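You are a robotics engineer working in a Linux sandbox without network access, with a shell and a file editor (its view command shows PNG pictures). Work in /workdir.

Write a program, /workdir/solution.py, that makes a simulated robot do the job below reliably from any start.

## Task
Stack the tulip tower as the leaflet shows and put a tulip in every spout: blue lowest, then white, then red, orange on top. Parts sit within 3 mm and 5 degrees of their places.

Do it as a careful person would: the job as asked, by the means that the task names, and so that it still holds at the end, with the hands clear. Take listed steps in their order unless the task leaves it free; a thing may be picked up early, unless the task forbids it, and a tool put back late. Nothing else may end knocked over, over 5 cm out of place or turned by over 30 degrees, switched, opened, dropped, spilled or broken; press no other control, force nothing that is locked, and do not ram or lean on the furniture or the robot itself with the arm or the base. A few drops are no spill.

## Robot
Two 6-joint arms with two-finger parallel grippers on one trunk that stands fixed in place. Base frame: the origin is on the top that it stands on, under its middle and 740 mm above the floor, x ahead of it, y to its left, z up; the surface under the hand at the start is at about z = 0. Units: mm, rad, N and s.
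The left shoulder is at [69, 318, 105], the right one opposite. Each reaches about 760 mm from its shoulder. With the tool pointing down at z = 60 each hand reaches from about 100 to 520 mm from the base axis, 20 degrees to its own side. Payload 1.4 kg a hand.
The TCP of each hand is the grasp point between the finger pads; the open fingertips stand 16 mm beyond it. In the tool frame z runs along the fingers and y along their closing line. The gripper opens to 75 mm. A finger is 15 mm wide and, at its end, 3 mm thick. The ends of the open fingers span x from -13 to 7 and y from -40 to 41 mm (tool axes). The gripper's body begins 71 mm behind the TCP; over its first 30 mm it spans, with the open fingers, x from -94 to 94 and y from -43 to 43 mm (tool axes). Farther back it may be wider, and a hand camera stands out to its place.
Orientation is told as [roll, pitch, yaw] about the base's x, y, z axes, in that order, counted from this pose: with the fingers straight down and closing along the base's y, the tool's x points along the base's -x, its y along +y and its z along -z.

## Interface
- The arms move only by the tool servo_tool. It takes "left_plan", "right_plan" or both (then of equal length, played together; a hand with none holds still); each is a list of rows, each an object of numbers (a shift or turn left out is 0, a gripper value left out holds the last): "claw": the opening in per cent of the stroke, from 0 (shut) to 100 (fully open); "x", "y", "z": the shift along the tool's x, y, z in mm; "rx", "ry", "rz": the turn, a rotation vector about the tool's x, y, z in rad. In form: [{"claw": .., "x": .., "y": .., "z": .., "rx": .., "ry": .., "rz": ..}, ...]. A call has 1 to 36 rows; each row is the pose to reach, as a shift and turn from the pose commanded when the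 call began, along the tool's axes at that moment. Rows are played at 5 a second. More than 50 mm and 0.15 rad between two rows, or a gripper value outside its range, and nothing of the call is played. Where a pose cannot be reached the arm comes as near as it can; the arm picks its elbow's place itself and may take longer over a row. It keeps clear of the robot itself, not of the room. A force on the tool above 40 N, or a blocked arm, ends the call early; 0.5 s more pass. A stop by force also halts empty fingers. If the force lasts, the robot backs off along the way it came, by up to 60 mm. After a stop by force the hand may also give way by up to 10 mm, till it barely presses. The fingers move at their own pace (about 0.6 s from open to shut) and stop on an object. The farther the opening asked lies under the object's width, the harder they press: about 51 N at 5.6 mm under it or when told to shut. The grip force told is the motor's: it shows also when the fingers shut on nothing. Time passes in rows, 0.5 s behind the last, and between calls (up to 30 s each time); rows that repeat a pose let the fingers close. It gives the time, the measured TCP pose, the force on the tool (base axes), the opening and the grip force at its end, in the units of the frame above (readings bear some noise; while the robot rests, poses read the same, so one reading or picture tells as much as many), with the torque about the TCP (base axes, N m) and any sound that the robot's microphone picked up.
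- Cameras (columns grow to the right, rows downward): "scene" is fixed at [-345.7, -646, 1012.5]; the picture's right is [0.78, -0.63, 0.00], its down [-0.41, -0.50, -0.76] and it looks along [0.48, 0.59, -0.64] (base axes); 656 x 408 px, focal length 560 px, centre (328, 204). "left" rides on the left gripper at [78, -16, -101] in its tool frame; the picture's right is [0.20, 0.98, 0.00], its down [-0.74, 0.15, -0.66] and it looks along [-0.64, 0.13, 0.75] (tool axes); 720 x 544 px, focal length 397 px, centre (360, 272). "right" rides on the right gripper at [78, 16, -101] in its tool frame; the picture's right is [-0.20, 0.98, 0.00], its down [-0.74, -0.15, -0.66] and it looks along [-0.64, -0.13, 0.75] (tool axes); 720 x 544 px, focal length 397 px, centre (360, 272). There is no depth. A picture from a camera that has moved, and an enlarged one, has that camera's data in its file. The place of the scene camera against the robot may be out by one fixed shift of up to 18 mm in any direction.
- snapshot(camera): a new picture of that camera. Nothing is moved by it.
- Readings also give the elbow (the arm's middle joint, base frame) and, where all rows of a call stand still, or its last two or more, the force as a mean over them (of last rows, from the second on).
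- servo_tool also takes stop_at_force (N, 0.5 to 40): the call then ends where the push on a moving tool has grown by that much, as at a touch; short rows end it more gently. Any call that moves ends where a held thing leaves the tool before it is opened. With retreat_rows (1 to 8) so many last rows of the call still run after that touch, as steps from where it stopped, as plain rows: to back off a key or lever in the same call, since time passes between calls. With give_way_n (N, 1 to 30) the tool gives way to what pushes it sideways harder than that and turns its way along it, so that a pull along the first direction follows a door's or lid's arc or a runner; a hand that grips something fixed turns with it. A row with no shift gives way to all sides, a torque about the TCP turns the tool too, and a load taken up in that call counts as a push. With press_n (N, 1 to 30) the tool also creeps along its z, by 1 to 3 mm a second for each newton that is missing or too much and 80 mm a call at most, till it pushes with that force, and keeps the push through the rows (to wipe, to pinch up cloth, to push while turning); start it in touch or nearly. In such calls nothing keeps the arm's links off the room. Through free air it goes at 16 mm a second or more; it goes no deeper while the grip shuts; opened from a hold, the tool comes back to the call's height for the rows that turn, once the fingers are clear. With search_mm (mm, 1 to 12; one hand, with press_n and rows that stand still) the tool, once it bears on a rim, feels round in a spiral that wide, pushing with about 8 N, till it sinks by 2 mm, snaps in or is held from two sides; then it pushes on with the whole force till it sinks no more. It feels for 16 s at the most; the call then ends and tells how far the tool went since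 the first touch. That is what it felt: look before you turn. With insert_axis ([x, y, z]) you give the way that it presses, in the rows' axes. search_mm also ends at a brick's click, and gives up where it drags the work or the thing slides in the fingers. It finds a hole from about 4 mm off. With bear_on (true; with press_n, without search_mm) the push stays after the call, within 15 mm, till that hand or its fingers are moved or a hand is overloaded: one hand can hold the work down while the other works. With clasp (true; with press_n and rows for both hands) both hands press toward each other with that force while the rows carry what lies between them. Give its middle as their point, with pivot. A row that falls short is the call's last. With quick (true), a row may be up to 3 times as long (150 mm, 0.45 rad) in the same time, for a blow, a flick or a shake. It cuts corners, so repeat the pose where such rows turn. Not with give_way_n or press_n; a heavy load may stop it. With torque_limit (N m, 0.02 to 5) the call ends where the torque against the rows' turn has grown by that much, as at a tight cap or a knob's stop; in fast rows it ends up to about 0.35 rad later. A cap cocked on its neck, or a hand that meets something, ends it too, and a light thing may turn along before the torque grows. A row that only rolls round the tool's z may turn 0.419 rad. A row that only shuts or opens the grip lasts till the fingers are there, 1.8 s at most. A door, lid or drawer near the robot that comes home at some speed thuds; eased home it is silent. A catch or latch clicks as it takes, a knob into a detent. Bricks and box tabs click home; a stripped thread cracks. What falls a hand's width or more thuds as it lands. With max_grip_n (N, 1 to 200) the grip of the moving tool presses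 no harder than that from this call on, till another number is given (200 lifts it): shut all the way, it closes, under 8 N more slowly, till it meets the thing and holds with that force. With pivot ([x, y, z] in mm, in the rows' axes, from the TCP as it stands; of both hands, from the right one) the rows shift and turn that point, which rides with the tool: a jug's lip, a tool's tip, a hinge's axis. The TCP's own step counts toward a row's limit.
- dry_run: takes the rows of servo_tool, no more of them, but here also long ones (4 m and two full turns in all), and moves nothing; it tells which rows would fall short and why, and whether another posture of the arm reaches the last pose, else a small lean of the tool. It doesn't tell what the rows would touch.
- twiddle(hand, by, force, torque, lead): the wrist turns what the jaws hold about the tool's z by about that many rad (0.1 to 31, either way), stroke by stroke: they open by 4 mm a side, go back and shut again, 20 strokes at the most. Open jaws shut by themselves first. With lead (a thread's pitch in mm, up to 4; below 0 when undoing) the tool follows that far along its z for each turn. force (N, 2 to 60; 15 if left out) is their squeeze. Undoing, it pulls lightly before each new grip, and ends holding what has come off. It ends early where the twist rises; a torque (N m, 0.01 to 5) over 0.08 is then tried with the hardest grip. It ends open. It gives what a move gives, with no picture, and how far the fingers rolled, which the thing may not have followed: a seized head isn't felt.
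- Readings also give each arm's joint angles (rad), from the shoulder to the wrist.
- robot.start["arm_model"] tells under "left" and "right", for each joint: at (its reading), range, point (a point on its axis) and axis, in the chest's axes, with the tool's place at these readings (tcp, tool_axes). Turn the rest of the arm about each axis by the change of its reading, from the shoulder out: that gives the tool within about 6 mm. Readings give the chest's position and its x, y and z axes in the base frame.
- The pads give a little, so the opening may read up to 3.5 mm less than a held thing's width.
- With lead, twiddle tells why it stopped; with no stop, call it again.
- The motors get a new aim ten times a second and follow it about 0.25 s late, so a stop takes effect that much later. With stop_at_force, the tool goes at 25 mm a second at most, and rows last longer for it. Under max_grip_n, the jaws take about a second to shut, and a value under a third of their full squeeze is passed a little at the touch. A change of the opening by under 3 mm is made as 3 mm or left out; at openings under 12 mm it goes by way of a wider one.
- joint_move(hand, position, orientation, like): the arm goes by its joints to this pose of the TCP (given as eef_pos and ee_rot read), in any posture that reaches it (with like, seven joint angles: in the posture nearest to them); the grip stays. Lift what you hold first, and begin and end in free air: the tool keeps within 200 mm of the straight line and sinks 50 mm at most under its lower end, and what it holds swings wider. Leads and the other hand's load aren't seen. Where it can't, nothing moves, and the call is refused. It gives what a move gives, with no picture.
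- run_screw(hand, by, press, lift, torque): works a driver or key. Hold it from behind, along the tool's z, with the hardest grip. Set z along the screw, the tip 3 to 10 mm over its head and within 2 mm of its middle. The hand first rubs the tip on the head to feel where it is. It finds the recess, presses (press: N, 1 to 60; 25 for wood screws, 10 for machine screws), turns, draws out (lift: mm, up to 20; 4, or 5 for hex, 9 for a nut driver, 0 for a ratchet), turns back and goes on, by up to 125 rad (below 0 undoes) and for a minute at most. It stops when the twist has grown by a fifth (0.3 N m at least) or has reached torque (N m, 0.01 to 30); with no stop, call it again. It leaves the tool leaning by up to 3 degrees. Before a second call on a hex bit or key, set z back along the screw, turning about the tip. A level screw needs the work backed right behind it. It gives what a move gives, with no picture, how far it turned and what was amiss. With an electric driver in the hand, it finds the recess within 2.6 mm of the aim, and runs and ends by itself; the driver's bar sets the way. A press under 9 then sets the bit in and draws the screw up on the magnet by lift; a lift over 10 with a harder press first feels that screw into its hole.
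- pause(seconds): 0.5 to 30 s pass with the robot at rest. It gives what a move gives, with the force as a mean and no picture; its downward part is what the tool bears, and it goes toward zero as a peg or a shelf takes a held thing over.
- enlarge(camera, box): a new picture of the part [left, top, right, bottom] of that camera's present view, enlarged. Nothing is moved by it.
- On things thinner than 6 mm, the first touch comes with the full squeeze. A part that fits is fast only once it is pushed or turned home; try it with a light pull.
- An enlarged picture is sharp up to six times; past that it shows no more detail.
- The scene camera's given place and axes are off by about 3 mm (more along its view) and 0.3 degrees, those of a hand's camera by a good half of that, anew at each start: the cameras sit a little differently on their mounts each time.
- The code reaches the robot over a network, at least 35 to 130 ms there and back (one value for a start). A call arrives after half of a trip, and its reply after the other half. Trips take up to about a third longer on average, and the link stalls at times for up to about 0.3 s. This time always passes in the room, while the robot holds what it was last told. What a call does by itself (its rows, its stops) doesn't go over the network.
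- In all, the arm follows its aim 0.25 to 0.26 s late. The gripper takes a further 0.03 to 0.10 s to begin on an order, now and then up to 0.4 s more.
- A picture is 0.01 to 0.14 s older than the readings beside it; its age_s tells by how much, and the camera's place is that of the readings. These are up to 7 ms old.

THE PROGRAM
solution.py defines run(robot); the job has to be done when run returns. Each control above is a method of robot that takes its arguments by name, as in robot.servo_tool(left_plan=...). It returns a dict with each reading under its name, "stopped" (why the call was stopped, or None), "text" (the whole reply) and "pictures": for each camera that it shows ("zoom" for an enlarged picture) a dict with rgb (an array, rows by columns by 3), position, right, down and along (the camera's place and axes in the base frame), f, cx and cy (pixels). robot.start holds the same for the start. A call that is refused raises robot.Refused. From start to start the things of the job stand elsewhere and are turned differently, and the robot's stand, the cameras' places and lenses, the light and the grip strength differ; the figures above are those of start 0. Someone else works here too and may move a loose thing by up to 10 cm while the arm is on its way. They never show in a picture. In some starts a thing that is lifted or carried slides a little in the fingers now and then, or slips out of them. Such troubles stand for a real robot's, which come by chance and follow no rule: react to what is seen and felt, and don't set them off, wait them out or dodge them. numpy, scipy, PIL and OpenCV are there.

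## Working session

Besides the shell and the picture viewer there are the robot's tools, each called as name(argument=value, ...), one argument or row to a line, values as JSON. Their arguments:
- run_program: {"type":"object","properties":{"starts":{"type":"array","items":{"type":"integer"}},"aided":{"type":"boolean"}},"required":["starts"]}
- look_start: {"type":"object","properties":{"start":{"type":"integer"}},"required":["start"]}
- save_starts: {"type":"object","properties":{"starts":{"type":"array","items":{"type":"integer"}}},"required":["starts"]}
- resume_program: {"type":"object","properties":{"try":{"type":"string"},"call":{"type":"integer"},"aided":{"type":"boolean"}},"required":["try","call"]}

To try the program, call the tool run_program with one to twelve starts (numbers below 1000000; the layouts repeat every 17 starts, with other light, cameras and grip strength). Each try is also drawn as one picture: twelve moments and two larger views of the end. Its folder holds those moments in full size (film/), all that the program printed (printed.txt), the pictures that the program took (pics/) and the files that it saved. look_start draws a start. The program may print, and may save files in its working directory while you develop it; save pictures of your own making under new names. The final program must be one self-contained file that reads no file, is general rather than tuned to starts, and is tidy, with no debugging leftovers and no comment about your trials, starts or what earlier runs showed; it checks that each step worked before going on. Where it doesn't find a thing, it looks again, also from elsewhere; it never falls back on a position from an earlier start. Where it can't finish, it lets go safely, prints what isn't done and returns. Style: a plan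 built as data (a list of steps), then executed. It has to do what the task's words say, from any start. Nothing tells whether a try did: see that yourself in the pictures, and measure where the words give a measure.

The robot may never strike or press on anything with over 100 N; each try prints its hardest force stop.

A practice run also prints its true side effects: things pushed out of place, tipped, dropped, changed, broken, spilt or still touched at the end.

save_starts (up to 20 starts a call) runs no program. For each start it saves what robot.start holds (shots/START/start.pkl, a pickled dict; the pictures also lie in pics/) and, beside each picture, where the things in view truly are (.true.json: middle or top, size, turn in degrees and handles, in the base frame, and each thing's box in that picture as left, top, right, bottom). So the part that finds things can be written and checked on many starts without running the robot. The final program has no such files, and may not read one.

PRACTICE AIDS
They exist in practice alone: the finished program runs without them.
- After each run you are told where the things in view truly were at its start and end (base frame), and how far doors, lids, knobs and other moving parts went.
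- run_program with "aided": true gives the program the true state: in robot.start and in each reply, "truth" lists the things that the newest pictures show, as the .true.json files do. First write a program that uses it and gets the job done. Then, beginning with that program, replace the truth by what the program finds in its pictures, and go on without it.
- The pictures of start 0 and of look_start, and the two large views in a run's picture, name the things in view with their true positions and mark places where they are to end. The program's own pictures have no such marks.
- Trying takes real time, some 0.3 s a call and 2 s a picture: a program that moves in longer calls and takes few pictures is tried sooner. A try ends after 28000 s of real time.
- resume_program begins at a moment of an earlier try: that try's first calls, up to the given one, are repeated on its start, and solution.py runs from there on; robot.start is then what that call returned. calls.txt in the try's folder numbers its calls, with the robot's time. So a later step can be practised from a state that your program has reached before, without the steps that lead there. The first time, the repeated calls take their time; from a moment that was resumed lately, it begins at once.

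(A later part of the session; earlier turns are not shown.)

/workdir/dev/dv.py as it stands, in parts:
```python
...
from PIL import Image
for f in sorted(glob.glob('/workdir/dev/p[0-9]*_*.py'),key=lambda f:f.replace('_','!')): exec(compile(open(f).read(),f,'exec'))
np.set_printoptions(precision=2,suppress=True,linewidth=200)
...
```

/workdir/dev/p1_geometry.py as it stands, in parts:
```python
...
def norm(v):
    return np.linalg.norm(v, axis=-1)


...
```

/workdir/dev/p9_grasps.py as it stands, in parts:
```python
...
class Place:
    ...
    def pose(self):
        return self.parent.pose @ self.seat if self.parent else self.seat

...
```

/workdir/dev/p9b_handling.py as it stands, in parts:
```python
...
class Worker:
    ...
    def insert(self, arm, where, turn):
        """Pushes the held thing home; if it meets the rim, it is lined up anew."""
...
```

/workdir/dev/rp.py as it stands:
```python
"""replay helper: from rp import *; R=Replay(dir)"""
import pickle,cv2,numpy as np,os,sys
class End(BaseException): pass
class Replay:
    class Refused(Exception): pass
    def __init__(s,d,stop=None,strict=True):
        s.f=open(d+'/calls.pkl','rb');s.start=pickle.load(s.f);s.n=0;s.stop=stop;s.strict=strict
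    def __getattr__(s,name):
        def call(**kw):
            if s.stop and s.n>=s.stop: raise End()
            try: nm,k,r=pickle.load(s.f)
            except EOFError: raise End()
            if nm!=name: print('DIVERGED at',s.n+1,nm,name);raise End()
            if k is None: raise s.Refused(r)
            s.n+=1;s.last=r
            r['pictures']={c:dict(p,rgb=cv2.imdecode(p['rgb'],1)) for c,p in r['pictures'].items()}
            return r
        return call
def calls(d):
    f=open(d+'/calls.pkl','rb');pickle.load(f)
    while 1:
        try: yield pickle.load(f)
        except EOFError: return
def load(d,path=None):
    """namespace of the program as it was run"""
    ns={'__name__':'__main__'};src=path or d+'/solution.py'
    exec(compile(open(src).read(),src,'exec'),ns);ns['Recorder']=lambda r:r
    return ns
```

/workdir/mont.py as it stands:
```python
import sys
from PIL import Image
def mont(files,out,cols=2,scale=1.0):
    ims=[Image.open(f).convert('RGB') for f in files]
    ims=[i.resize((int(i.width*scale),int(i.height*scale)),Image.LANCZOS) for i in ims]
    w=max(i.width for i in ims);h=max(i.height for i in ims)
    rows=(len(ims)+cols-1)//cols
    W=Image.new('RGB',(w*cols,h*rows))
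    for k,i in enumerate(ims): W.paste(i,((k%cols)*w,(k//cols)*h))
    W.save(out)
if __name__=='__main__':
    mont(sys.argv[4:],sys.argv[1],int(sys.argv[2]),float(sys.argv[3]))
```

```bash
cd /workdir/runs; cat 021_start27/printed.txt | head -30; grep -n -v '^  recog' 021_start27/dev.log | cut -c1-230 | head -70
```

```text
Trying again, as the large tier is not where it was.
Trying again, as the spire is not where it was.
Trying again, as the holder is not where it was.
Trying again, as the blue tulip is not where it was left.
Trying again, as no clear way for the left arm.
Trying again, as the left arm can't reach.
Trying again, as the left arm can't reach.
Trying again, as the left arm can't reach.
Trying again, as the left arm can't reach.
Trying again, as a blue tulip is missing.
Trying again, as the blue tulip is not where it was.
Trying again, as the blue tulip is not where it was.
Not done: blue tulip in every spout of the large tier.
Not done: white tulip in every spout of the medium tier.
Not done: red tulip in every spout of the small tier.
Not done: orange tulip in every spout of the spire.
17:  fit 0 call 27 l:0.80/270 |  | l [ -6.6 -11.    0.9] [-1.3 -1.5 -3.1] 0.3s
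18:  fit 1 call 30 l:0.65/588 | tulip:0.11/83 | l [ 3.6  0.1 -1.7] [-0.   0.3  0.3] 0.3s
19:  fit 2 call 33 l:0.63/269 |  | l [-2.4 -2.4  0.2] [ 0.  -0.1 -0.2] 0.4s
20:  fit 3 call 36 r:0.48/584 | plint:0.31/62 spire:0.08/78 large:0.28/59 mediu:0.23/70 | r [-8.4 -6.4 -6. ] [-0.4 -4.9  1.7] 0.3s
21:  fit 4 call 39 r:0.26/491 | holde:0.11/55 tulip:0.25/54 tulip:0.26/49 spire:0.16/63 mediu:0.23/63 | r [ 2.8 -5.6 -3.5] [-0.6  0.1 -0.6] 0.4s
22:  fit 4 call 39 r:0.26/427 | holde:0.11/55 spire:0.09/61 mediu:0.20/63 | r [ 3.  -7.3  0.8] [-1.1  1.8 -1.1] 1.1s
23:  fit 4 REJECTED
24:  fit 5 call 42 r:0.49/442 | holde:0.32/66 spire:0.15/67 large:0.22/78 | r [13.3 10.6  2.6] [-0.3  0.4  0.8] 0.3s
25:  fit 6 call 43 r:0.52/442 | holde:0.34/65 spire:0.20/67 large:0.23/77 0.3s
26:  fit 7 call 46 r:0.20/386 | holde:0.22/67 tulip:0.16/64 tulip:0.12/66 tulip:0.01/70 | r [ 6.5 -2.5  1.3] [ 0.4 -0.4 -0.1] 0.2s
27:  fit 7 call 46 r:0.33/401 | holde:0.26/64 tulip:0.02/72 tulip:0.02/49 | r [11.  -3.3 -1.1] [ 0.6  0.  -0.4] 0.5s
28:  fit 7 REJECTED
29:  fit 8 call 50 r:0.44/620 | holde:0.28/70 tulip:0.14/80 tulip:0.04/80 | r [12.5  0.6  0.1] [1.1 1.  0.5] 0.3s
30:  fit 9 call 51 r:0.33/524 s:0.65/744 | holde:0.25/166 | holde [-0.4  0.3 -0.1] [-0.  -0.  -2.5] 0.4s
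31:  fit 9 call 51 r:0.33/534 s:0.66/731 | holde:0.25/166 | holde [ 0.   0.2 -0.1] [-0.  -0.  -2.5] 0.9s
32:  fit 9 call 51 r:0.00/0 s:0.77/750 | holde:0.52/78 | holde [ 2.6  0.7 -0.1] [-0.  0. -5.] 1.2s
33:  fit 10 call 51 s:0.77/750 | holde:0.52/78 | holde [ 2.6  0.7 -0.1] [-0.  0. -5.] 0.2s
34:  fit 11 call 54 l:0.72/347 |  | l [ 0.3 -1.2  2.9] [-0.2 -0.6 -0. ] 0.1s
35:  fit 12 call 55 l:0.72/352 s:0.73/461 | holde:0.77/168 tulip:0.08/75 0.3s
36:ITEM large tier right 20 0+1 plinth call 55 cpu 23 real 138
37:  fit 13 call 61 r:0.47/583 | holde:0.35/48 spire:0.18/73 large:0.17/70 | r [2.4 1.9 1.5] [ 0.1  0.3 -1.4] | large [1.4 0.2 0. ] [-0.   0.   0.9] 0.3s
38:  fit 13 call 61 r:0.56/623 | holde:0.34/48 large:0.39/72 | large [ 3.8 -2.   0. ] [-0.  -0.   1.8] 0.8s
39:  fit 13 REJECTED
40:TROUBLE 61 the large tier is not where it was
46:ITEM large tier right 20 0+1 plinth call 67 cpu 28 real 169
47:  fit 14 call 72 r:0.46/565 | holde:0.35/47 spire:0.20/73 large:0.18/71 | r [2.7 2.1 2. ] [ 0.2  0.1 -0.9] | large [ 3.8 -0.   0. ] [0.  0.  0.3] 0.3s
48:  fit 14 call 72 r:0.58/607 | holde:0.36/46 large:0.48/74 | r [-0.1 -1.5  2.4] [ 0.1  0.8 -1. ] | large [10.  -3.9 -0.1] [-0.  -0.   4.5] 0.8s
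49:  fit 15 call 74 r:0.62/605 | holde:0.34/46 large:0.62/80 | r [0.7 0.6 2.7] [ 0.4  0.9 -0.5] | large [ 0.8  1.  -0.1] [ 0.  -0.   0.2] 0.3s
50:  fit 16 call 76 r:0.64/415 | holde:0.41/56 large:0.64/88 | r [ 0.4 -0.7  2.1] [ 0.2  0.6 -0.1] 0.3s
51:  fit 17 call 83 r:0.47/723 l:0.45/567 s:0.38/572 | holde:0.25/61 plint:0.33/219 mediu:0.23/198 large:0.53/830 | r [-0.2 -1.9 -3.2] [-0.1  0.2 -1. ] | large [-0.  -0.1 -0.2] [ 1.8 -0.8  1.2] | plint [ 0.4 -0.3  0.1] [ 0.  -0.  
52:  fit 17 call 83 r:0.45/722 l:0.46/563 s:0.39/571 | holde:0.27/62 plint:0.30/217 mediu:0.23/198 large:0.52/829 | l [ 1.3 -2.   1.1] [ 0. -1. -1.] | r [-0.6 -2.1 -2.8] [-0.   0.3 -1. ] | large [-0.  -0.4 -0.2] [ 2.6 -0.8  1.7] 2
53:  fit 17 call 83 r:0.54/731 l:0.44/570 s:0.00/0 | holde:0.21/62 plint:0.35/94 mediu:0.24/202 large:0.57/552 | r [-0.4 -1.6 -3.7] [-0.6  0.5 -0.8] | plint [0.4 0.2 0.1] [0. 0. 1.] 3.6s
54:  fit 18 call 83 r:0.54/731 l:0.44/570 | holde:0.21/62 plint:0.35/94 mediu:0.24/202 large:0.57/552 | r [-0.4 -1.6 -3.7] [-0.6  0.5 -0.8] | plint [0.4 0.2 0.1] [0. 0. 1.] 0.9s
55:   misfit [ 6.1 24.8  1.3]
56:  fit 19 call 87 r:0.54/734 l:0.51/565 s:0.45/587 | holde:0.30/51 plint:0.42/233 mediu:0.28/204 large:0.59/825 | l [ 2.6  0.2 -0.4] [ 0.  -0.1 -0.2] | large [-0.2 -0.4  0.2] [ 1.1 -0.1  0.9] | plint [-0.1 -0.   0.2] [ 0.  -0.  
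57:   misfit [ 1.1 12.3  0.7]
58:  fit 20 call 94 r:0.54/737 l:0.59/586 s:0.54/588 | holde:0.35/47 plint:0.52/240 mediu:0.30/200 large:0.64/827 | r [-0.6  0.7  2.4] [ 0.3  0.2 -1.6] | plint [ 0.2 -0.6  0.1] [ 0.  -0.  -1.7] 1.1s
59:   misfit [1.9 7.6 0.8]
60:  fit 21 call 98 r:0.54/729 l:0.60/570 s:0.54/577 | plint:0.53/223 mediu:0.30/201 large:0.64/828 1.0s
61:   misfit [ 0.6 15.6  0.4]
62:  fit 22 call 102 r:0.58/748 l:0.62/601 s:0.62/585 | plint:0.59/251 mediu:0.40/200 large:0.67/839 1.1s
63:   misfit [0.5 0.5 0.5]
64:  fit 23 call 107 r:0.69/446 l:0.65/444 s:0.61/342 | large:0.69/323 0.8s
65:   after True [ 0.5 -0.1  0.2]
66:ITEM medium tier right 30 0+1 large tier call 107 cpu 43 real 290
67:  fit 24 call 111 r:0.83/410 | mediu:0.72/99 | r [ 4.  -1.6 -4.1] [-0.8  0.5 -0.7] | mediu [-0.3 -0.3 -0. ] [ 0.  -0.   0.7] 0.2s
68:  fit 25 call 113 r:0.81/380 | mediu:0.73/126 0.2s
69:  fit 26 call 115 r:0.75/330 | mediu:0.69/141 0.2s
70:  fit 27 call 124 r:0.55/535 l:0.62/690 s:0.67/561 | large:0.66/246 mediu:0.63/835 | r [-4.2  1.5  0.5] [-0.3  0.6 -1.7] | mediu [ 0.   0.3 -0.6] [ 1.7 -0.  -0. ] 1.0s
71:   misfit [ 4.5 28.3  1.6]
72:  fit 28 call 128 r:0.68/598 l:0.60/590 s:0.67/554 | large:0.70/276 mediu:0.65/828 1.0s
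73:   misfit [ 2.  13.   0.1]
74:  fit 29 call 134 r:0.69/651 l:0.59/572 s:0.69/559 | large:0.71/314 mediu:0.66/874 1.1s
75:   misfit [ 0.3 -0.4  0.2]
76:  fit 30 call 139 r:0.68/317 l:0.61/332 s:0.69/329 | mediu:0.69/291 | mediu [ 0.5  0.  -0.8] [0.1 0.2 0.7] 0.8s
77:   after True [ 0.5 -0.8  0.2]
78:ITEM small tier right 40 1+1 medium tier call 139 cpu 51 real 375
79:  fit 31 call 143 r:0.53/765 | holde:0.26/80 small:0.27/62 blue :0.30/96 yello:0.26/51 white:0.31/104 | r [-6.1  5.7  0.1] [ 0.  -0.4  1. ] | small [ 5.1 -1.9  0.1] [ 0.  0. -2.] 0.3s
80:  fit 31 call 143 r:0.81/811 | small:0.72/64 | r [-10.9   7.1  -3.8] [-0.8  0.4  1.9] | small [ 0.7 -7.1  0.1] [ 0.  -0.   1.2] 0.7s
81:  fit 32 call 145 r:0.80/733 | small:0.73/92 0.3s
82:  fit 33 call 147 r:0.78/606 | small:0.66/87 0.2s
83:  fit 34 call 154 r:0.63/389 l:0.57/553 s:0.65/666 | mediu:0.67/234 small:0.62/833 | r [-4.1  1.2  0.1] [-0.5  0.6 -1.2] 1.2s
84:   misfit [ 6.1 29.8  0.3]
85:  fit 35 call 158 r:0.67/463 l:0.58/552 s:0.67/679 | mediu:0.69/262 holde:0.35/73 small:0.63/820 1.1s
86:   misfit [ 0.8 12.8  0.3]
87:  fit 36 call 162 r:0.68/512 l:0.59/560 s:0.69/683 | mediu:0.69/280 holde:0.39/74 small:0.65/847 1.1s
88:   misfit [ 0.5 -0.5  0.2]
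89:  fit 37 call 167 r:0.66/187 l:0.58/329 s:0.71/432 | small:0.68/266 holde:0.45/70 | r [-2.4  0.5 -0.3] [-0.1  0.3 -0.5] | small [ 0.7 -0.2 -0.7] [ 0.3 -0.1  0.9] 0.8s
90:   after True [ 0.7 -0.7  0.3]
91:ITEM spire right 40 1+5 small tier call 167 cpu 60 real 448
```

```bash
cd /workdir/runs; grep -n -v '^  recog' 021_start27/dev.log | cut -c1-210 | sed -n '71,220p' | grep -v -i 'misfit'; head -16 021_start27/dev.log
```

```text
92:  fit 38 call 173 r:0.34/236 | plint:0.36/54 spire:0.11/69 0.3s
93:  fit 38 call 173 r:0.40/237 | plint:0.41/54 spire:0.26/70 | r [-2.6  0.7  0.7] [ 0.6  1.3 -1.1] | spire [ 1.9 -1.8 -0.1] [0.  0.  0.1] 0.9s
94:  fit 38 REJECTED
95:TROUBLE 173 the spire is not where it was
97:ITEM spire right 48 2+5 small tier call 177 cpu 63 real 470
98:  fit 39 call 180 r:0.37/334 | mediu:0.40/53 red t:0.22/63 spire:0.22/65 | spire [ 0.9 -1.6  0. ] [-0.  -0.   1.2] 0.3s
99:  fit 39 call 180 r:0.46/339 | mediu:0.42/52 red t:0.23/63 spire:0.57/66 | r [-0.1 -2.4 -1.1] [ 1.3  1.6 -0.6] | spire [6.4 7.4 0.3] [-0.  -0.   2.9] 0.9s
100:  fit 40 call 182 r:0.56/221 | spire:0.56/70 | spire [-0.3 -0.1  0.2] [-0.  -0.   0.8] 0.3s
101:  fit 41 call 184 r:0.53/187 | spire:0.52/68 0.3s
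102:  fit 42 call 191 r:0.53/445 l:0.57/292 s:0.69/689 | small:0.68/310 spire:0.49/692 | l [-1.5 -0.6  2.3] [ 0.1 -0.   0.2] | spire [ 1.2  3.1 -2.2] [-0.2 -0.7  0.2] 0.7s
104:  fit 43 call 195 r:0.52/495 l:0.53/345 s:0.45/674 | small:0.57/331 mediu:0.30/86 holde:0.20/49 spire:0.40/747 | r [-0.9  2.4  0.7] [-0.1  0.1  0.1] | spire [ 0.3  0.4 -0.2] [-0.9  0.5 -0.8] 0.9s
106:  fit 44 call 199 r:0.51/486 l:0.46/333 s:0.44/693 | small:0.56/326 mediu:0.30/92 holde:0.22/52 spire:0.37/756 | spire [ 0.9 -0.2 -1.2] [0.9 0.8 0.7] 0.9s
108:  fit 45 call 206 r:0.54/535 l:0.55/324 s:0.65/665 | small:0.66/355 spire:0.50/758 | spire [-0.9 -0.1  1.1] [ 0.  -1.1 -0.3] | small [ 0.7 -0.1 -0.2] [-0.   0.   0.5] 0.9s
110:  fit 46 call 211 r:0.61/324 l:0.57/233 s:0.79/490 | spire:0.57/384 | spire [ 1.  -0.6  0.6] [ 0.5 -0.7  1. ] 0.7s
111:   after True [1.3 0.6 0.9]
112:ITEM blue tulip left 30 0+1 large tier call 211 cpu 72 real 559
113:  fit 47 call 217 l:0.81/473 | holde:0.73/72 | holde [ 1.5  1.8 -0. ] [-0.  -0.  -0.9] 0.2s
114:  fit 48 call 219 l:0.83/404 | holde:0.74/75 0.2s
115:  fit 49 call 226 l:0.77/365 r:0.68/469 s:0.70/702 | large:0.69/244 blue :0.77/327 | l [-0.7 -2.7  0.3] [0.4 0.3 0.2] | r [-1.5  6.1  3.5] [ 0.9 -0.4  0.1] | blue  [-0.4 -2.4  0.9] [-1.1  0.6  0.6] 0.8s
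117:  fit 50 call 230 l:0.77/314 r:0.69/473 s:0.70/716 | large:0.71/277 blue :0.77/339 0.8s
119:  fit 51 call 241 l:0.78/321 r:0.68/479 s:0.70/717 | large:0.71/245 blue :0.76/343 0.7s
121:  fit 52 call 246 l:0.78/333 r:0.68/480 s:0.70/717 | large:0.71/275 blue :0.76/343 0.7s
123:   stage [ 1.2 20.3  0.3]
124:  fit 53 call 251 l:0.73/269 r:0.67/435 s:0.70/674 | large:0.71/291 blue :0.72/217 0.7s
126:  fit 54 call 256 l:0.76/308 r:0.67/418 s:0.72/615 | blue :0.76/263 | blue  [ 0.6 -0.1 -0.6] [ 0.8  0.1 -0.5] 0.9s
127:   after True [ 0.4 -0.2  3.3]
128:ITEM blue tulip right 20 2+0 large tier call 256 cpu 81 real 675
129:  fit 55 call 263 r:0.38/351 | holde:0.23/80 yello:0.33/98 | r [6.3 0.5 0.4] [ 0.1 -0.6  0.3] | holde [-4.6  1.2  0. ] [-0.  -0.  -0.2] 0.2s
130:  fit 55 call 263 r:0.40/348 | holde:0.24/79 yello:0.36/98 | r [6.8 0.5 0.5] [ 0.1 -0.6  0.3] | holde [-5.   1.2  0. ] [-0.  -0.  -0.1] 0.4s
131:  fit 55 REJECTED
132:TROUBLE 263 the holder is not where it was
139:ITEM blue tulip left 20 2+0 large tier call 269 cpu 87 real 707
140:  fit 56 call 274 l:0.80/341 | holde:0.78/87 | holde [ 0.4 -0.8  0. ] [-0.   0.   0.1] 0.2s
141:  fit 57 call 276 l:0.80/434 | holde:0.79/100 0.2s
142:  fit 58 call 283 l:0.63/838 r:0.59/695 s:0.76/198 | large:0.46/137 holde:0.35/60 blue :0.80/236 | r [ 3.1 -1.7  0.6] [-0.8 -0.7 -1.6] | blue  [-5.  -1.1  6. ] [-1.4 -0.8  0.5] 0.9s
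144:  fit 59 call 288 l:0.62/882 r:0.60/719 s:0.76/200 | large:0.46/143 holde:0.38/60 red t:0.29/75 blue :0.80/240 | blue  [-0.7 -0.   1.3] [-0.1  0.4  0. ] 0.9s
146:  fit 60 call 292 l:0.66/893 r:0.60/723 s:0.78/204 | small:0.30/59 large:0.47/149 blue :0.78/240 | blue  [-0.9  0.2  0.5] [ 0.  -0.2  0. ] 0.9s
148:   stage [ 1.8 17.9  0.2]
149:  fit 61 call 297 l:0.67/873 r:0.52/659 s:0.78/206 | large:0.44/150 yello:0.33/80 blue :0.74/153 | blue  [-0.9  0.4  1.7] [ 0.2 -0.7 -0. ] | large [ 0.2  0.1 -0.1] [-0.   0.2  0.7] 0.9s
151:  fit 62 call 302 l:0.58/834 r:0.49/640 s:0.70/184 | blue :0.17/154 | blue  [ 0.2 -0.1 -0.2] [-1.5  0.9 -1.4] 0.9s
152:  fit 62 call 302 l:0.61/870 r:0.49/642 s:0.70/185 | blue :0.17/155 | blue  [ 0.1 -0.  -0.1] [-1.4  1.1 -1.4] 2.4s
153:  fit 62 REJECTED
154:   after False [0.8 0.  3.7]
155:  fit 63 call 305 l:0.64/453 | blue :0.21/55 0.3s
156:  fit 64 call 308 l:0.65/457 r:0.50/639 s:0.71/184 | blue :0.16/139 0.8s
157:  fit 64 call 308 l:0.65/457 r:0.50/645 s:0.71/182 | blue :0.16/139 2.3s
158:  fit 64 REJECTED
159:   after False [0.9 0.  3.6]
160:TROUBLE 308 the blue tulip is not where it was left
162:ITEM blue tulip left 110 17+10 large tier call 312 cpu 102 real 824
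163:TROUBLE 316 no clear way for the left arm
164:ITEM blue tulip left 110 25+10 large tier call 316 cpu 108 real 844
165:  fit 65 call 320 l:0.67/603 | holde:0.35/76 yello:0.38/88 blue :0.71/71 | l [ 2.2 -1.1 -2. ] [ 0.1 -0.4  0.5] | blue  [-0.1  0.2  1.3] [-0.8  0.4  0.1] 0.2s
166:  fit 66 call 322 l:0.74/667 | holde:0.41/56 blue :0.68/86 | blue  [0.1 0.7 0.9] [ 0.7 -0.3  0.1] 0.2s
167:  fit 67 call 324 l:0.76/578 | holde:0.40/58 blue :0.70/104 | blue  [-0.4  1.   1.2] [ 2.1 -0.9  0.1] 0.2s
168:  fit 68 call 334 l:0.80/86 r:0.66/344 s:0.63/369 | large:0.53/140 blue :0.77/160 | l [ 1.9 -4.1  6. ] [-1.2 -0.4  0. ] | r [-4.3  0.9  0.2] [0.6 0.2 0.1] | blue  [0.3 0.8 4.8] [-0.3  1.2  0.2] | large [0.1
170:  fit 69 call 341 l:0.81/94 r:0.66/351 s:0.63/368 | large:0.51/145 blue :0.76/207 | r [-2.2  0.3 -1.9] [ 0.1  0.5 -0.5] | blue  [-2.7  0.2  2.5] [-0.1  0.7 -0. ] 0.7s
172:  fit 70 call 345 l:0.58/324 r:0.68/334 s:0.64/352 | large:0.52/131 blue :0.74/213 | l [-0.6  3.1 -2.1] [0.5 0.1 0.2] | blue  [-1.6  0.1  2. ] [ 0.  -0.2  0.2] 0.8s
174:  fit 71 call 353 l:0.60/301 r:0.67/325 s:0.66/353 | large:0.54/127 blue :0.73/215 | blue  [-0.7  0.2  1. ] [-0.  -0.3  0. ] 0.8s
176:   stage [ 1.5 17.2  0.1]
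177:  fit 72 call 358 l:0.51/577 r:0.69/323 s:0.67/321 | large:0.44/237 blue :0.71/158 | blue  [ 0.2 -0.5 -0.8] [ 0.3 -0.3  0.3] 0.9s
179:TROUBLE 359 the left arm can't reach
180:ITEM blue tulip left 114 0+19 large tier call 359 cpu 118 real 983
181:  fit 73 call 364 l:0.76/116 r:0.67/356 s:0.65/372 | large:0.51/140 blue :0.76/213 | blue  [-0.2  0.5  1.1] [-0.3  0.2 -0.4] 0.8s
183:  fit 74 call 368 l:0.58/335 r:0.67/336 s:0.66/353 | large:0.53/125 blue :0.74/217 0.8s
185:   stage [ 1.5 18.1  0.2]
186:  fit 75 call 373 l:0.51/583 r:0.68/320 s:0.66/321 | large:0.44/239 blue :0.70/158 | blue  [ 0.1 -0.5 -0.8] [0.3 0.2 0.3] 0.9s
188:TROUBLE 374 the left arm can't reach
189:ITEM blue tulip left 114 0+59 large tier call 374 cpu 122 real 1020
190:  fit 76 call 379 l:0.78/97 r:0.69/353 s:0.65/361 | large:0.52/134 blue :0.76/214 0.7s
192:  fit 77 call 383 l:0.59/338 r:0.67/331 s:0.66/350 | large:0.51/124 blue :0.74/215 0.9s
194:   stage [ 1.6 17.2  0.1]
195:  fit 78 call 388 l:0.51/585 r:0.68/305 s:0.67/317 | large:0.44/232 blue :0.71/157 1.0s
197:TROUBLE 389 the left arm can't reach
198:ITEM blue tulip left 114 0+181 large tier call 389 cpu 127 real 1058
199:  fit 79 call 394 l:0.74/118 r:0.69/338 s:0.65/364 | large:0.51/127 blue :0.77/215 | blue  [-0.2  0.4  0.7] [-0.3  0.1 -0.4] 0.9s
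201:  fit 80 call 398 l:0.59/333 r:0.67/320 s:0.67/350 | large:0.52/119 blue :0.74/215 0.9s
203:   stage [ 0.2 17.7  0. ]
204:  fit 81 call 403 l:0.52/582 r:0.69/305 s:0.67/317 | large:0.44/230 blue :0.72/159 0.9s
206:TROUBLE 404 the left arm can't reach
207:ITEM blue tulip left 114 0+2 None call 404 cpu 134 real 1099
208:  fit 82 call 414 l:0.66/343 r:0.80/133 s:0.00/2 |  0.3s
210:  fit 83 call 419 l:0.70/305 r:0.81/133 s:0.01/6 |  0.3s
212:  fit 84 call 424 l:0.65/256 r:0.81/134 s:0.00/2 |  0.3s
214:  fit 85 call 429 l:0.77/389 r:0.81/146 s:0.01/20 | blue :0.73/231 | blue  [ 0.2 -0.7  1.1] [ 0.8 -2.   0.4] 0.3s
215:   after True [ 1.1 -1.   2.2]
216:ITEM blue tulip left 70 8+4 large tier call 429 cpu 140 real 1166
217:  fit 86 call 434 l:0.78/140 | blue :0.75/93 | blue  [0.7 0.8 0. ] [-0.   0.1  0.2] 0.2s
218:  fit 87 call 436 l:0.75/139 | blue :0.73/101 0.1s
219:  fit 88 call 438 l:0.71/101 | blue :0.71/101 0.1s
220:  fit 89 call 447 l:0.70/773 r:0.00/0 s:0.44/272 | mediu:0.29/62 large:0.04/32 holde:0.37/92 blue :0.75/77 | blue  [-0.8 -0.9  0.7] [-0.4 -0.7  1.5] 0.5s
222:  fit 90 call 451 l:0.69/816 r:0.00/0 s:0.48/285 | mediu:0.31/53 large:0.05/29 holde:0.39/88 blue :0.75/79 0.6s
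224:  fit 91 call 456 l:0.70/819 r:0.00/0 s:0.48/288 | mediu:0.29/53 large:0.05/30 holde:0.41/89 blue :0.77/76 0.6s
226:   stage [ 4.3 21.7  0.6]
227:  fit 92 call 461 l:0.69/832 r:0.00/0 s:0.47/298 | large:0.04/29 holde:0.40/91 blue :0.79/77 0.6s
229:  fit 93 call 465 l:0.69/837 r:0.00/0 s:0.49/297 | large:0.03/27 holde:0.39/92 blue :0.77/77 0.6s
231:  fit 94 call 469 l:0.71/817 r:0.00/0 s:0.48/287 | mediu:0.34/51 large:0.06/28 holde:0.42/89 blue :0.77/74 0.6s
233:  fit 95 call 475 l:0.70/819 r:0.00/0 s:0.48/282 | mediu:0.35/50 large:0.06/27 holde:0.42/89 blue :0.78/77 0.5s
235:   stage [ 3.5 20.7  0.6]
236:  fit 96 call 484 l:0.68/764 r:0.00/0 s:0.47/297 | large:0.04/30 holde:0.37/90 blue :0.78/77 0.6s
238:  fit 97 call 489 l:0.65/546 r:0.00/0 s:0.59/275 | blue :0.68/56 holde:0.39/72 | blue  [-0.4 -0.5 -0. ] [0.8 0.7 0.8] 0.6s
239:   after True [0.3 0.4 4. ]
240:ITEM blue tulip right 40 3+1 large tier call 489 cpu 151 real 1325
241:  fit 98 call 494 r:0.55/252 | holde:0.55/30 | r [ -6.2 -10.5  -2.8] [-0.2  0.5 -1.3] | holde [1.2 3.3 0.1] [-0.  -0.   0.9] 0.2s
242:  fit 99 call 496 r:0.69/382 | holde:0.61/57 | r [-3.3 -3.   0.9] [ 0.3  0.1 -0.5] | holde [ 2.2  2.1 -0. ] [-0.  -0.   1.1] 0.2s
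243:  fit 100 call 504 r:0.80/131 l:0.60/553 s:0.68/416 | large:0.59/75 holde:0.23/65 white:0.10/103 blue :0.83/211 | l [ 1.1  2.8 -0.1] [0.  0.3 0. ] | r [ 2.8 -0.8  0.3] [ 0.  -0.1 -0.7] | blue  [-1.   2.1 -0
245:  fit 101 call 508 r:0.73/132 l:0.70/557 s:0.74/404 | large:0.61/72 holde:0.39/63 blue :0.84/222 | blue  [-0.8 -0.1  1.1] [ 0.1 -0.7 -0.1] 0.8s
247:  fit 102 call 516 r:0.71/133 l:0.69/548 s:0.74/408 | large:0.61/72 holde:0.38/66 white:0.43/80 blue :0.82/226 0.7s
249:   stage [ 0.7 17.4  0.2]
  recognise scene [660. -75.] 0.57 ('leaflet', array([568.4,  -3.2,  -1.3]), 0) 0.2s
  recognise scene [ 390. -450.] 0.36 ('holder', array([ 383. , -403.3,   -0. ]), 0) 1.0s
  recognise scene [ 383.2 -403.2] 0.35 ('holder', array([ 383.1, -403.9,   -0. ]), 0) 0.9s
  recognise scene [ 360. -360.] 0.36 ('holder', array([ 383.6, -404.6,   -0. ]), 0) 0.8s
  recognise scene [ 383.7 -404.6] 0.36 ('holder', array([ 383.2, -404. ,   -0. ]), 0) 0.8s
  recognise scene [ 480. -480.] 0.27 ('holder', array([ 428.8, -397.9,   -0. ]), 0) 0.9s
  recognise scene [ 428.9 -397.8] 0.37 ('holder', array([ 382.5, -403.9,   -0. ]), 0) 0.8s
  recognise scene [435. 300.] 0.47 ('holder', array([435.8, 292.5,  -0. ]), 0) 0.5s
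  recognise scene [285. -30.] 0.47 ('plinth', array([333.9, -49.9,  -0. ]), 0) 1.4s
  recognise scene [165.  60.] 0.48 ('small tier', array([165.8,  70.3,  -0. ]), 0) 1.2s
  recognise scene [ 375. -210.] 0.47 ('spire', array([ 362.4, -198.7,   -0. ]), 0) 1.0s
  recognise scene [ 255. -225.] 0.49 ('large tier', array([ 260.2, -214.2,   -0. ]), 0) 0.6s
  recognise scene [ 435. -270.] 0.01 ('medium tier', array([ 400.6, -227.4,   -0. ]), 0) 0.3s
  recognise scene [ 420. -180.] 0.02 ('medium tier', array([ 388.3, -193.9,    0. ]), 0) 0.3s
  recognise scene [ 375. -255.] 0.06 ('medium tier', array([ 349.4, -200.7,   -0.1]), 0) 0.4s
  recognise scene [465.  45.] 0.65 ('medium tier', array([442.3,  85.3,   0. ]), 0) 0.8s
```

```bash
cd /workdir/dev; cat dv.py; cat > s1.py <<'E'
import sys,os,json,glob; sys.path.insert(0,'/workdir/dev'); os.makedirs('/tmp/rp',exist_ok=True)
from rp import *
np.set_printoptions(precision=1,suppress=True)
NAMES={'large tier':'large tower tier','medium tier':'medium tower tier','small tier':'small tower tier','spire':'tower spire'}
def truth(s):
    out=[]
    for f in glob.glob('/workdir/shots/%d/pics/*.true.json'%s):
        d=json.load(open(f)); 
        for t in (d if isinstance(d,list) else d['things']):
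            if not any(o['name']==t['name'] and o['centre']==t['centre'] for o in out): out.append(t)
    return out
def report(tag,b,T):
    rows=[]
    for t in b.things:
        yaw=np.degrees(np.arctan2(t.pose[1,0],t.pose[0,0]))
        if t.kind.name in NAMES:
            m=[x for x in T if x['name']==NAMES[t.kind.name]]
            if m: rows.append((t.kind.name[:5],t.pose[:2,3]-m[0]['centre'][:2],(yaw-m[0]['yaw']+45)%90-45))
        if t.kind.name=='holder':
            P=np.array([x['centre'][:2] for x in T if 'wooden tulip' in x['name']]);H=np.array([(t.pose@np.r_[h,1])[:2] for h in ns['HOLES']])
            sh=np.mean([r[1] for r in rows],0) if rows else 0
            rows.append(('hold',H,P,t))
    sh=np.mean([r[1] for r in rows if len(r)==3],0);txt=''
    for r in rows:
        if len(r)==3: txt+=' %s %s %.1f|'%(r[0],r[1]-sh,r[2])
        else:
            _,H,P,t=r;H=H-sh;D=np.linalg.norm(H[:,None]-P,axis=2);k=D.min(1)<20;A,B=H[k],P[D.argmin(1)[k]]
            if k.sum()<3: txt+=' hold ?|';continue
            a,c=A-A.mean(0),B-B.mean(0);txt+=' hold(%d) %s %.1f|'%(k.sum(),A.mean(0)-B.mean(0),np.degrees(np.arctan2((c[:,0]*a[:,1]-c[:,1]*a[:,0]).sum(),(a*c).sum())))
    print(tag,'shift',sh,txt)
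if __name__=='__main__':
  for d in [os.path.abspath(x) for x in sys.argv[1:]]:
    cwd=os.getcwd();os.chdir('/tmp/rp');s=int(d.split('start')[1]);T=truth(s)
    ns=load(d);ns['DRAW']=False;R=Replay(d);B=ns['Bench'];old=B.level_scene
    def lv(b,found):
        print(d[-12:]);report('  scan ',b,T);old(b,found);report('  level',b,T);raise End()
    B.level_scene=lv
    try: ns['run'](R)
    except End: pass
    os.chdir(cwd)
E
export OMP_NUM_THREADS=1 OPENBLAS_NUM_THREADS=1; python s1.py ../runs/021_start{0,2,27,3,9} ../runs/020_start*
```

```text
import glob,pickle,json,time,sys
from PIL import Image
for f in sorted(glob.glob('/workdir/dev/p[0-9]*_*.py'),key=lambda f:f.replace('_','!')): exec(compile(open(f).read(),f,'exec'))
np.set_printoptions(precision=2,suppress=True,linewidth=200)
def draw(view,items,others=(),sc=1,gain=1):
    im=cv2.resize(np.clip(view.rgb*gain,0,255).astype(np.uint8),None,fx=sc,fy=sc,interpolation=cv2.INTER_CUBIC)
    S=Solids(list(items)+list(others))
    for sh,po in items:
        e=Edges(view,sh,po,S,3000)
        for p,w in zip(e.pixels,e.weights):
            cv2.circle(im,tuple(np.rint(((p+.5)*sc-.5)*16).astype(int)),12,(0,255,0) if w>.5 else (255,0,255),-1,cv2.LINE_AA,4)
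    return im
def sheet(ims,out='/tmp/a.png',cols=3,scale=1):
    ims=[cv2.resize(i,None,fx=scale,fy=scale,interpolation=cv2.INTER_AREA) for i in ims]
    h=max(i.shape[0] for i in ims);w=max(i.shape[1] for i in ims);rows=(len(ims)+cols-1)//cols
    W=np.zeros((h*rows,w*cols,3),np.uint8)
    for k,i in enumerate(ims): W[k//cols*h:k//cols*h+i.shape[0],k%cols*w:k%cols*w+i.shape[1]]=i
    Image.fromarray(W).save(out)

def wire(view,items,im=None,gain=1):
    im=np.clip(255*(view.rgb/255)**gain,0,255).astype(np.uint8).copy() if im is None else im
    for sh,po in items:
        for c in sh.corners:
            P=place(po,c)
            if ((P-view.eye)@view.pose[:3,2]).min()<5: continue
            cv2.polylines(im,[cv2.convexHull(np.rint(view.project(P)).astype(np.int32))],True,(0,255,0),1)
    return im
def loadpic(f):
    p=json.load(open(f[:-4]+'.json'));p['rgb']=np.array(Image.open(f).convert('RGB'));return p
def fixed(p,name='scene'): return View(name,p,Body(camera_pose(p)))
s/021_start0
  scan  shift [-11.2 -14. ]  hold(6) [-0.8 -4.1] 0.1| hold(6) [2.  3.4] 0.7| large [2.9 0.9] 0.5| mediu [-1.   0.5] 0.3| small [-2.2 -1.1] 0.5| spire [ 0.3 -0.2] 0.1|
  level shift [-10.1 -10. ]  hold(6) [-0.2  0.6] 0.1| hold(6) [ 0.3 -2. ] 5.1| large [ 1.9 -0. ] 0.4| mediu [-1.  -0.1] 0.3| small [-2.  -1.3] 0.5| spire [1.2 1.4] 0.0|
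s/021_start2
  scan  shift [ -4.8 -18.8]  hold(6) [ 0.4 -2.8] -0.4| hold(6) [0.8 2.6] 0.4| small [0.1 0.3] 0.3| spire [0.5 2.4] 0.0| mediu [-0.6 -2.7] 0.2|
  level shift [ -8.1 -24.3]  hold(6) [-1.8 -2.1] -0.2| hold(6) [2.1 4.7] 0.5| small [-0.1  0.4] 0.3| spire [1.  3.3] -0.2| mediu [-0.9 -3.7] 0.1|
/021_start27
  scan  shift [-6.1  0.4]  hold(6) [-3.   3.4] 0.4| hold(6) [-0.2 -5.7] -0.5| small [ 1.9 -1.2] -0.4| spire [-0.6  0.9] -1.1| large [-0.7  2.4] -0.7| mediu [-0.7 -2.1] -0.1|
  level shift [-1.9 -7.5]  hold(6) [-2.6 -2.4] 0.1| hold(6) [ 0.5 -2.6] -0.5| small [0.5 0. ] -0.3| spire [ 0.7 -1.1] -0.6| large [-1.5  1.1] -0.7| mediu [ 0.3 -0.1] -0.2|
s/021_start3
  scan  shift [ 7.8 -9.3]  hold(6) [0.4 1.5] 0.5| hold(6) [-1.6 -1.5] 0.3| large [0.4 0.1] 0.3| mediu [-0.5 -0.3] -0.1| small [-0.6 -0.7] 0.5| spire [0.7 1. ] 0.4|
  level shift [  1.7 -13.2]  hold(6) [0.9 4.5] 0.6| hold(6) [-1.3  0. ] 0.2| large [1.3 1.3] 0.3| mediu [-1.1 -1.3] -0.1| small [-0. -1.] 0.5| spire [-0.2  1. ] 0.3|
s/021_start9
  scan  shift [-11.2   0.7]  hold(6) [-0.1 -1.3] 0.6| hold(6) [-1.3  3.3] 0.1| large [0.1 1.6] -0.3| mediu [-1.9 -1. ] 0.3| small [-0.  -1.1] -0.2| spire [1.8 0.5] -0.4|
  level shift [-13.1  -3. ]  hold(6) [0.1 1. ] 0.6| hold(6) [1. 3.] 0.3| large [0.9 1.6] -0.2| mediu [-2.5 -1.6] 0.4| small [-0.4 -1.4] -0.2| spire [2.1 1.4] -0.4|
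s/020_start1
  scan  shift [-0.6 18.4]  hold(6) [-3.8 -6.2] 0.1| hold(6) [3.  8.5] 0.2| large [4.6 1.8] 0.4| small [ 1.2 -1.7] 0.5| spire [-2.7  1.9] 0.1| mediu [-3.1 -2. ] 0.1|
  level shift [ 2.  12.4]  hold(6) [-3.  -2.2] 0.2| hold(6) [1.2 1.5] 0.4| large [ 2.  -0.3] 0.5| small [-0.3 -0.6] 0.5| spire [-0.   0.4] 0.1| mediu [-1.7  0.5] 0.1|
/020_start22
  scan  shift [-8.6 -6.7]  hold(6) [ 3.3 -4.3] -0.5| hold(6) [-0.8  8.8] 0.3| large [1.4 5.8] -0.3| mediu [-2.8 -6.4] -0.1| small [-2.6 -2.1] 0.3| spire [4.  2.8] 0.3|
  level shift [-0.4 -2.7]  hold(6) [0.9 0.2] -0.5| hold(6) [1.9 4.8] 0.3| large [1.  3.3] -0.2| mediu [-1.6 -3.6] 0.0| small [-1.7 -1.4] 0.3| spire [2.2 1.7] 0.5|
s/020_start6
  scan  shift [-17.5  18.7]  hold(6) [ 0.8 -2.4] -0.1| hold(6) [-1.8  8.1] 0.1| large [1.5 1.5] -0.4| mediu [-2.  -0.2] -0.4| spire [1.5 2.8] -0.3| small [-1.  -4.1] -0.4|
  level shift [-11.9  16.5]  hold(6) [-0.2 -3.2] 0.0| hold(6) [-1.2  3.3] 0.2| large [1.2 0.1] -0.5| mediu [-0.9 -0.1] -0.2| spire [0.7 2.3] 0.1| small [-1.  -2.3] -0.5|
s/020_start8
  scan  shift [-12.6  -2.4]  hold(6) [-0.6 -2.5] -0.0| large [-1.   1.6] -0.4| mediu [-1.8 -1.5] 0.1| small [ 1.5 -0.4] 0.1| spire [1.3 0.2] 0.3|
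  level shift [-17.6  -2.9]  hold(6) [-0.9 -0.5] 0.1| large [-1.   1.6] -0.4| mediu [-1.6 -1.4] 0.1| small [ 1.4 -0.4] 0.1| spire [1.1 0.2] 0.2|
```

```bash
cd /workdir/runs/021_start27; python /workdir/mont.py /tmp/a.png 2 0.9 fits/003_right.jpg fits/004_right.jpg fits/005_right.jpg fits/010_scene.jpg; cd /workdir/dev; export OMP_NUM_THREADS=1 OPENBLAS_NUM_THREADS=1; ls ../runs/*/cases.pkl; (python cases.py ../runs/021_start{0,27,2} > /tmp/c1.txt 2>&1 &) ; (python cases.py ../runs/021_start{3,7,9} > /tmp/c2.txt 2>&1 &)
```

```text
../runs/020_start1/cases.pkl
../runs/020_start22/cases.pkl
../runs/020_start6/cases.pkl
../runs/020_start8/cases.pkl
```

View /tmp/a.png

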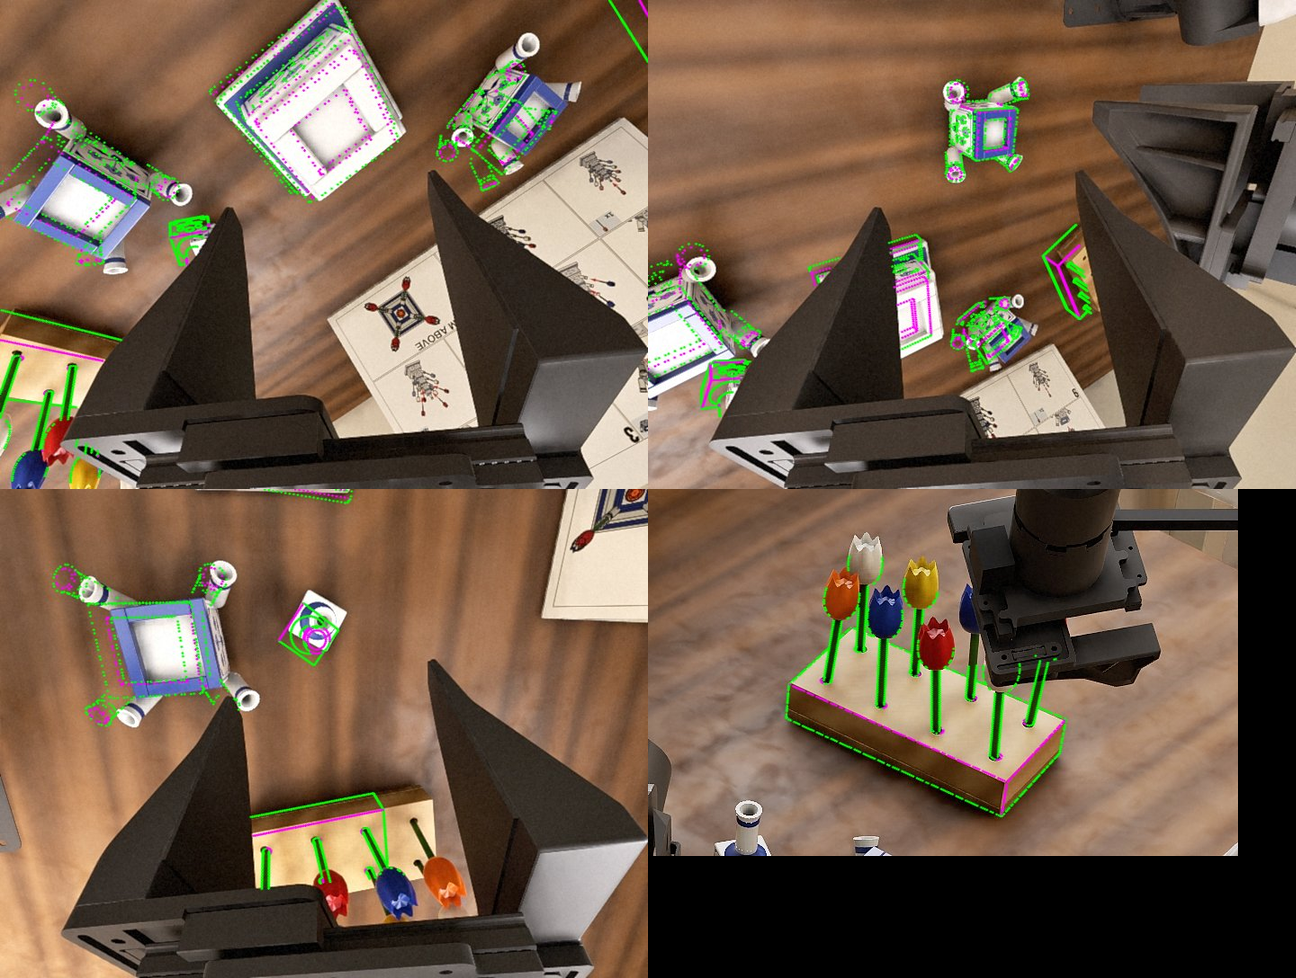

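```bash
cd /workdir/runs/021_start27; python /workdir/mont.py /tmp/a.png 3 0.75 fits/061_left.jpg fits/061_right.jpg fits/061_scene.jpg fits/092_left.jpg fits/092_right.jpg fits/092_scene.jpg
```

```text
(no output)
```

View /tmp/a.png

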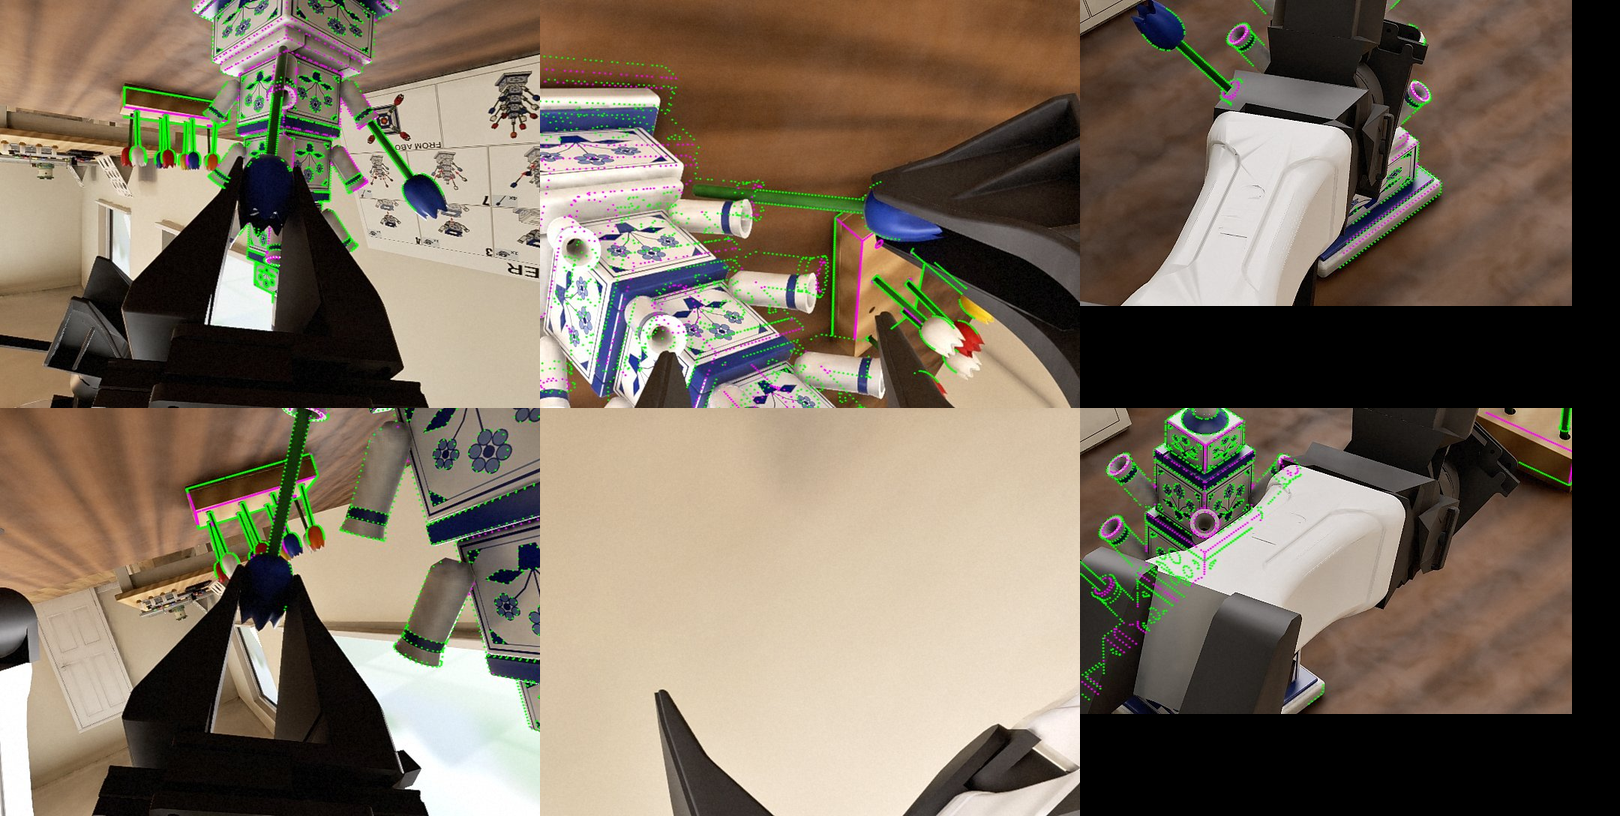

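```bash
cd /workdir/dev; cat ed.py; cat /tmp/c1.txt /tmp/c2.txt; ls -la ../runs/021*/cases.pkl; pgrep -af cases.py; cp -r /workdir/dev /tmp/dev_backup_021
```

```text
def sub(f,a,b):
    s=open(f).read(); assert s.count(a)==1,(f,a[:60],s.count(a)); open(f,'w').write(s.replace(a,b))
def cut(f,a,b,new=''):
    """replace from the start of a up to (not including) b"""
    s=open(f).read(); assert s.count(a)==1,(f,a[:60],s.count(a)); i=s.index(a); j=len(s) if b is None else s.index(b,i+1); open(f,'w').write(s[:i]+new+s[j:])
-rw-r--r-- 1 agent agent  15862749 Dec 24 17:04 ../runs/021_start0/cases.pkl
-rw-r--r-- 1 agent agent  27257427 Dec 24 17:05 ../runs/021_start27/cases.pkl
-rw-r--r-- 1 agent agent 108483141 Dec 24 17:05 ../runs/021_start3/cases.pkl
```

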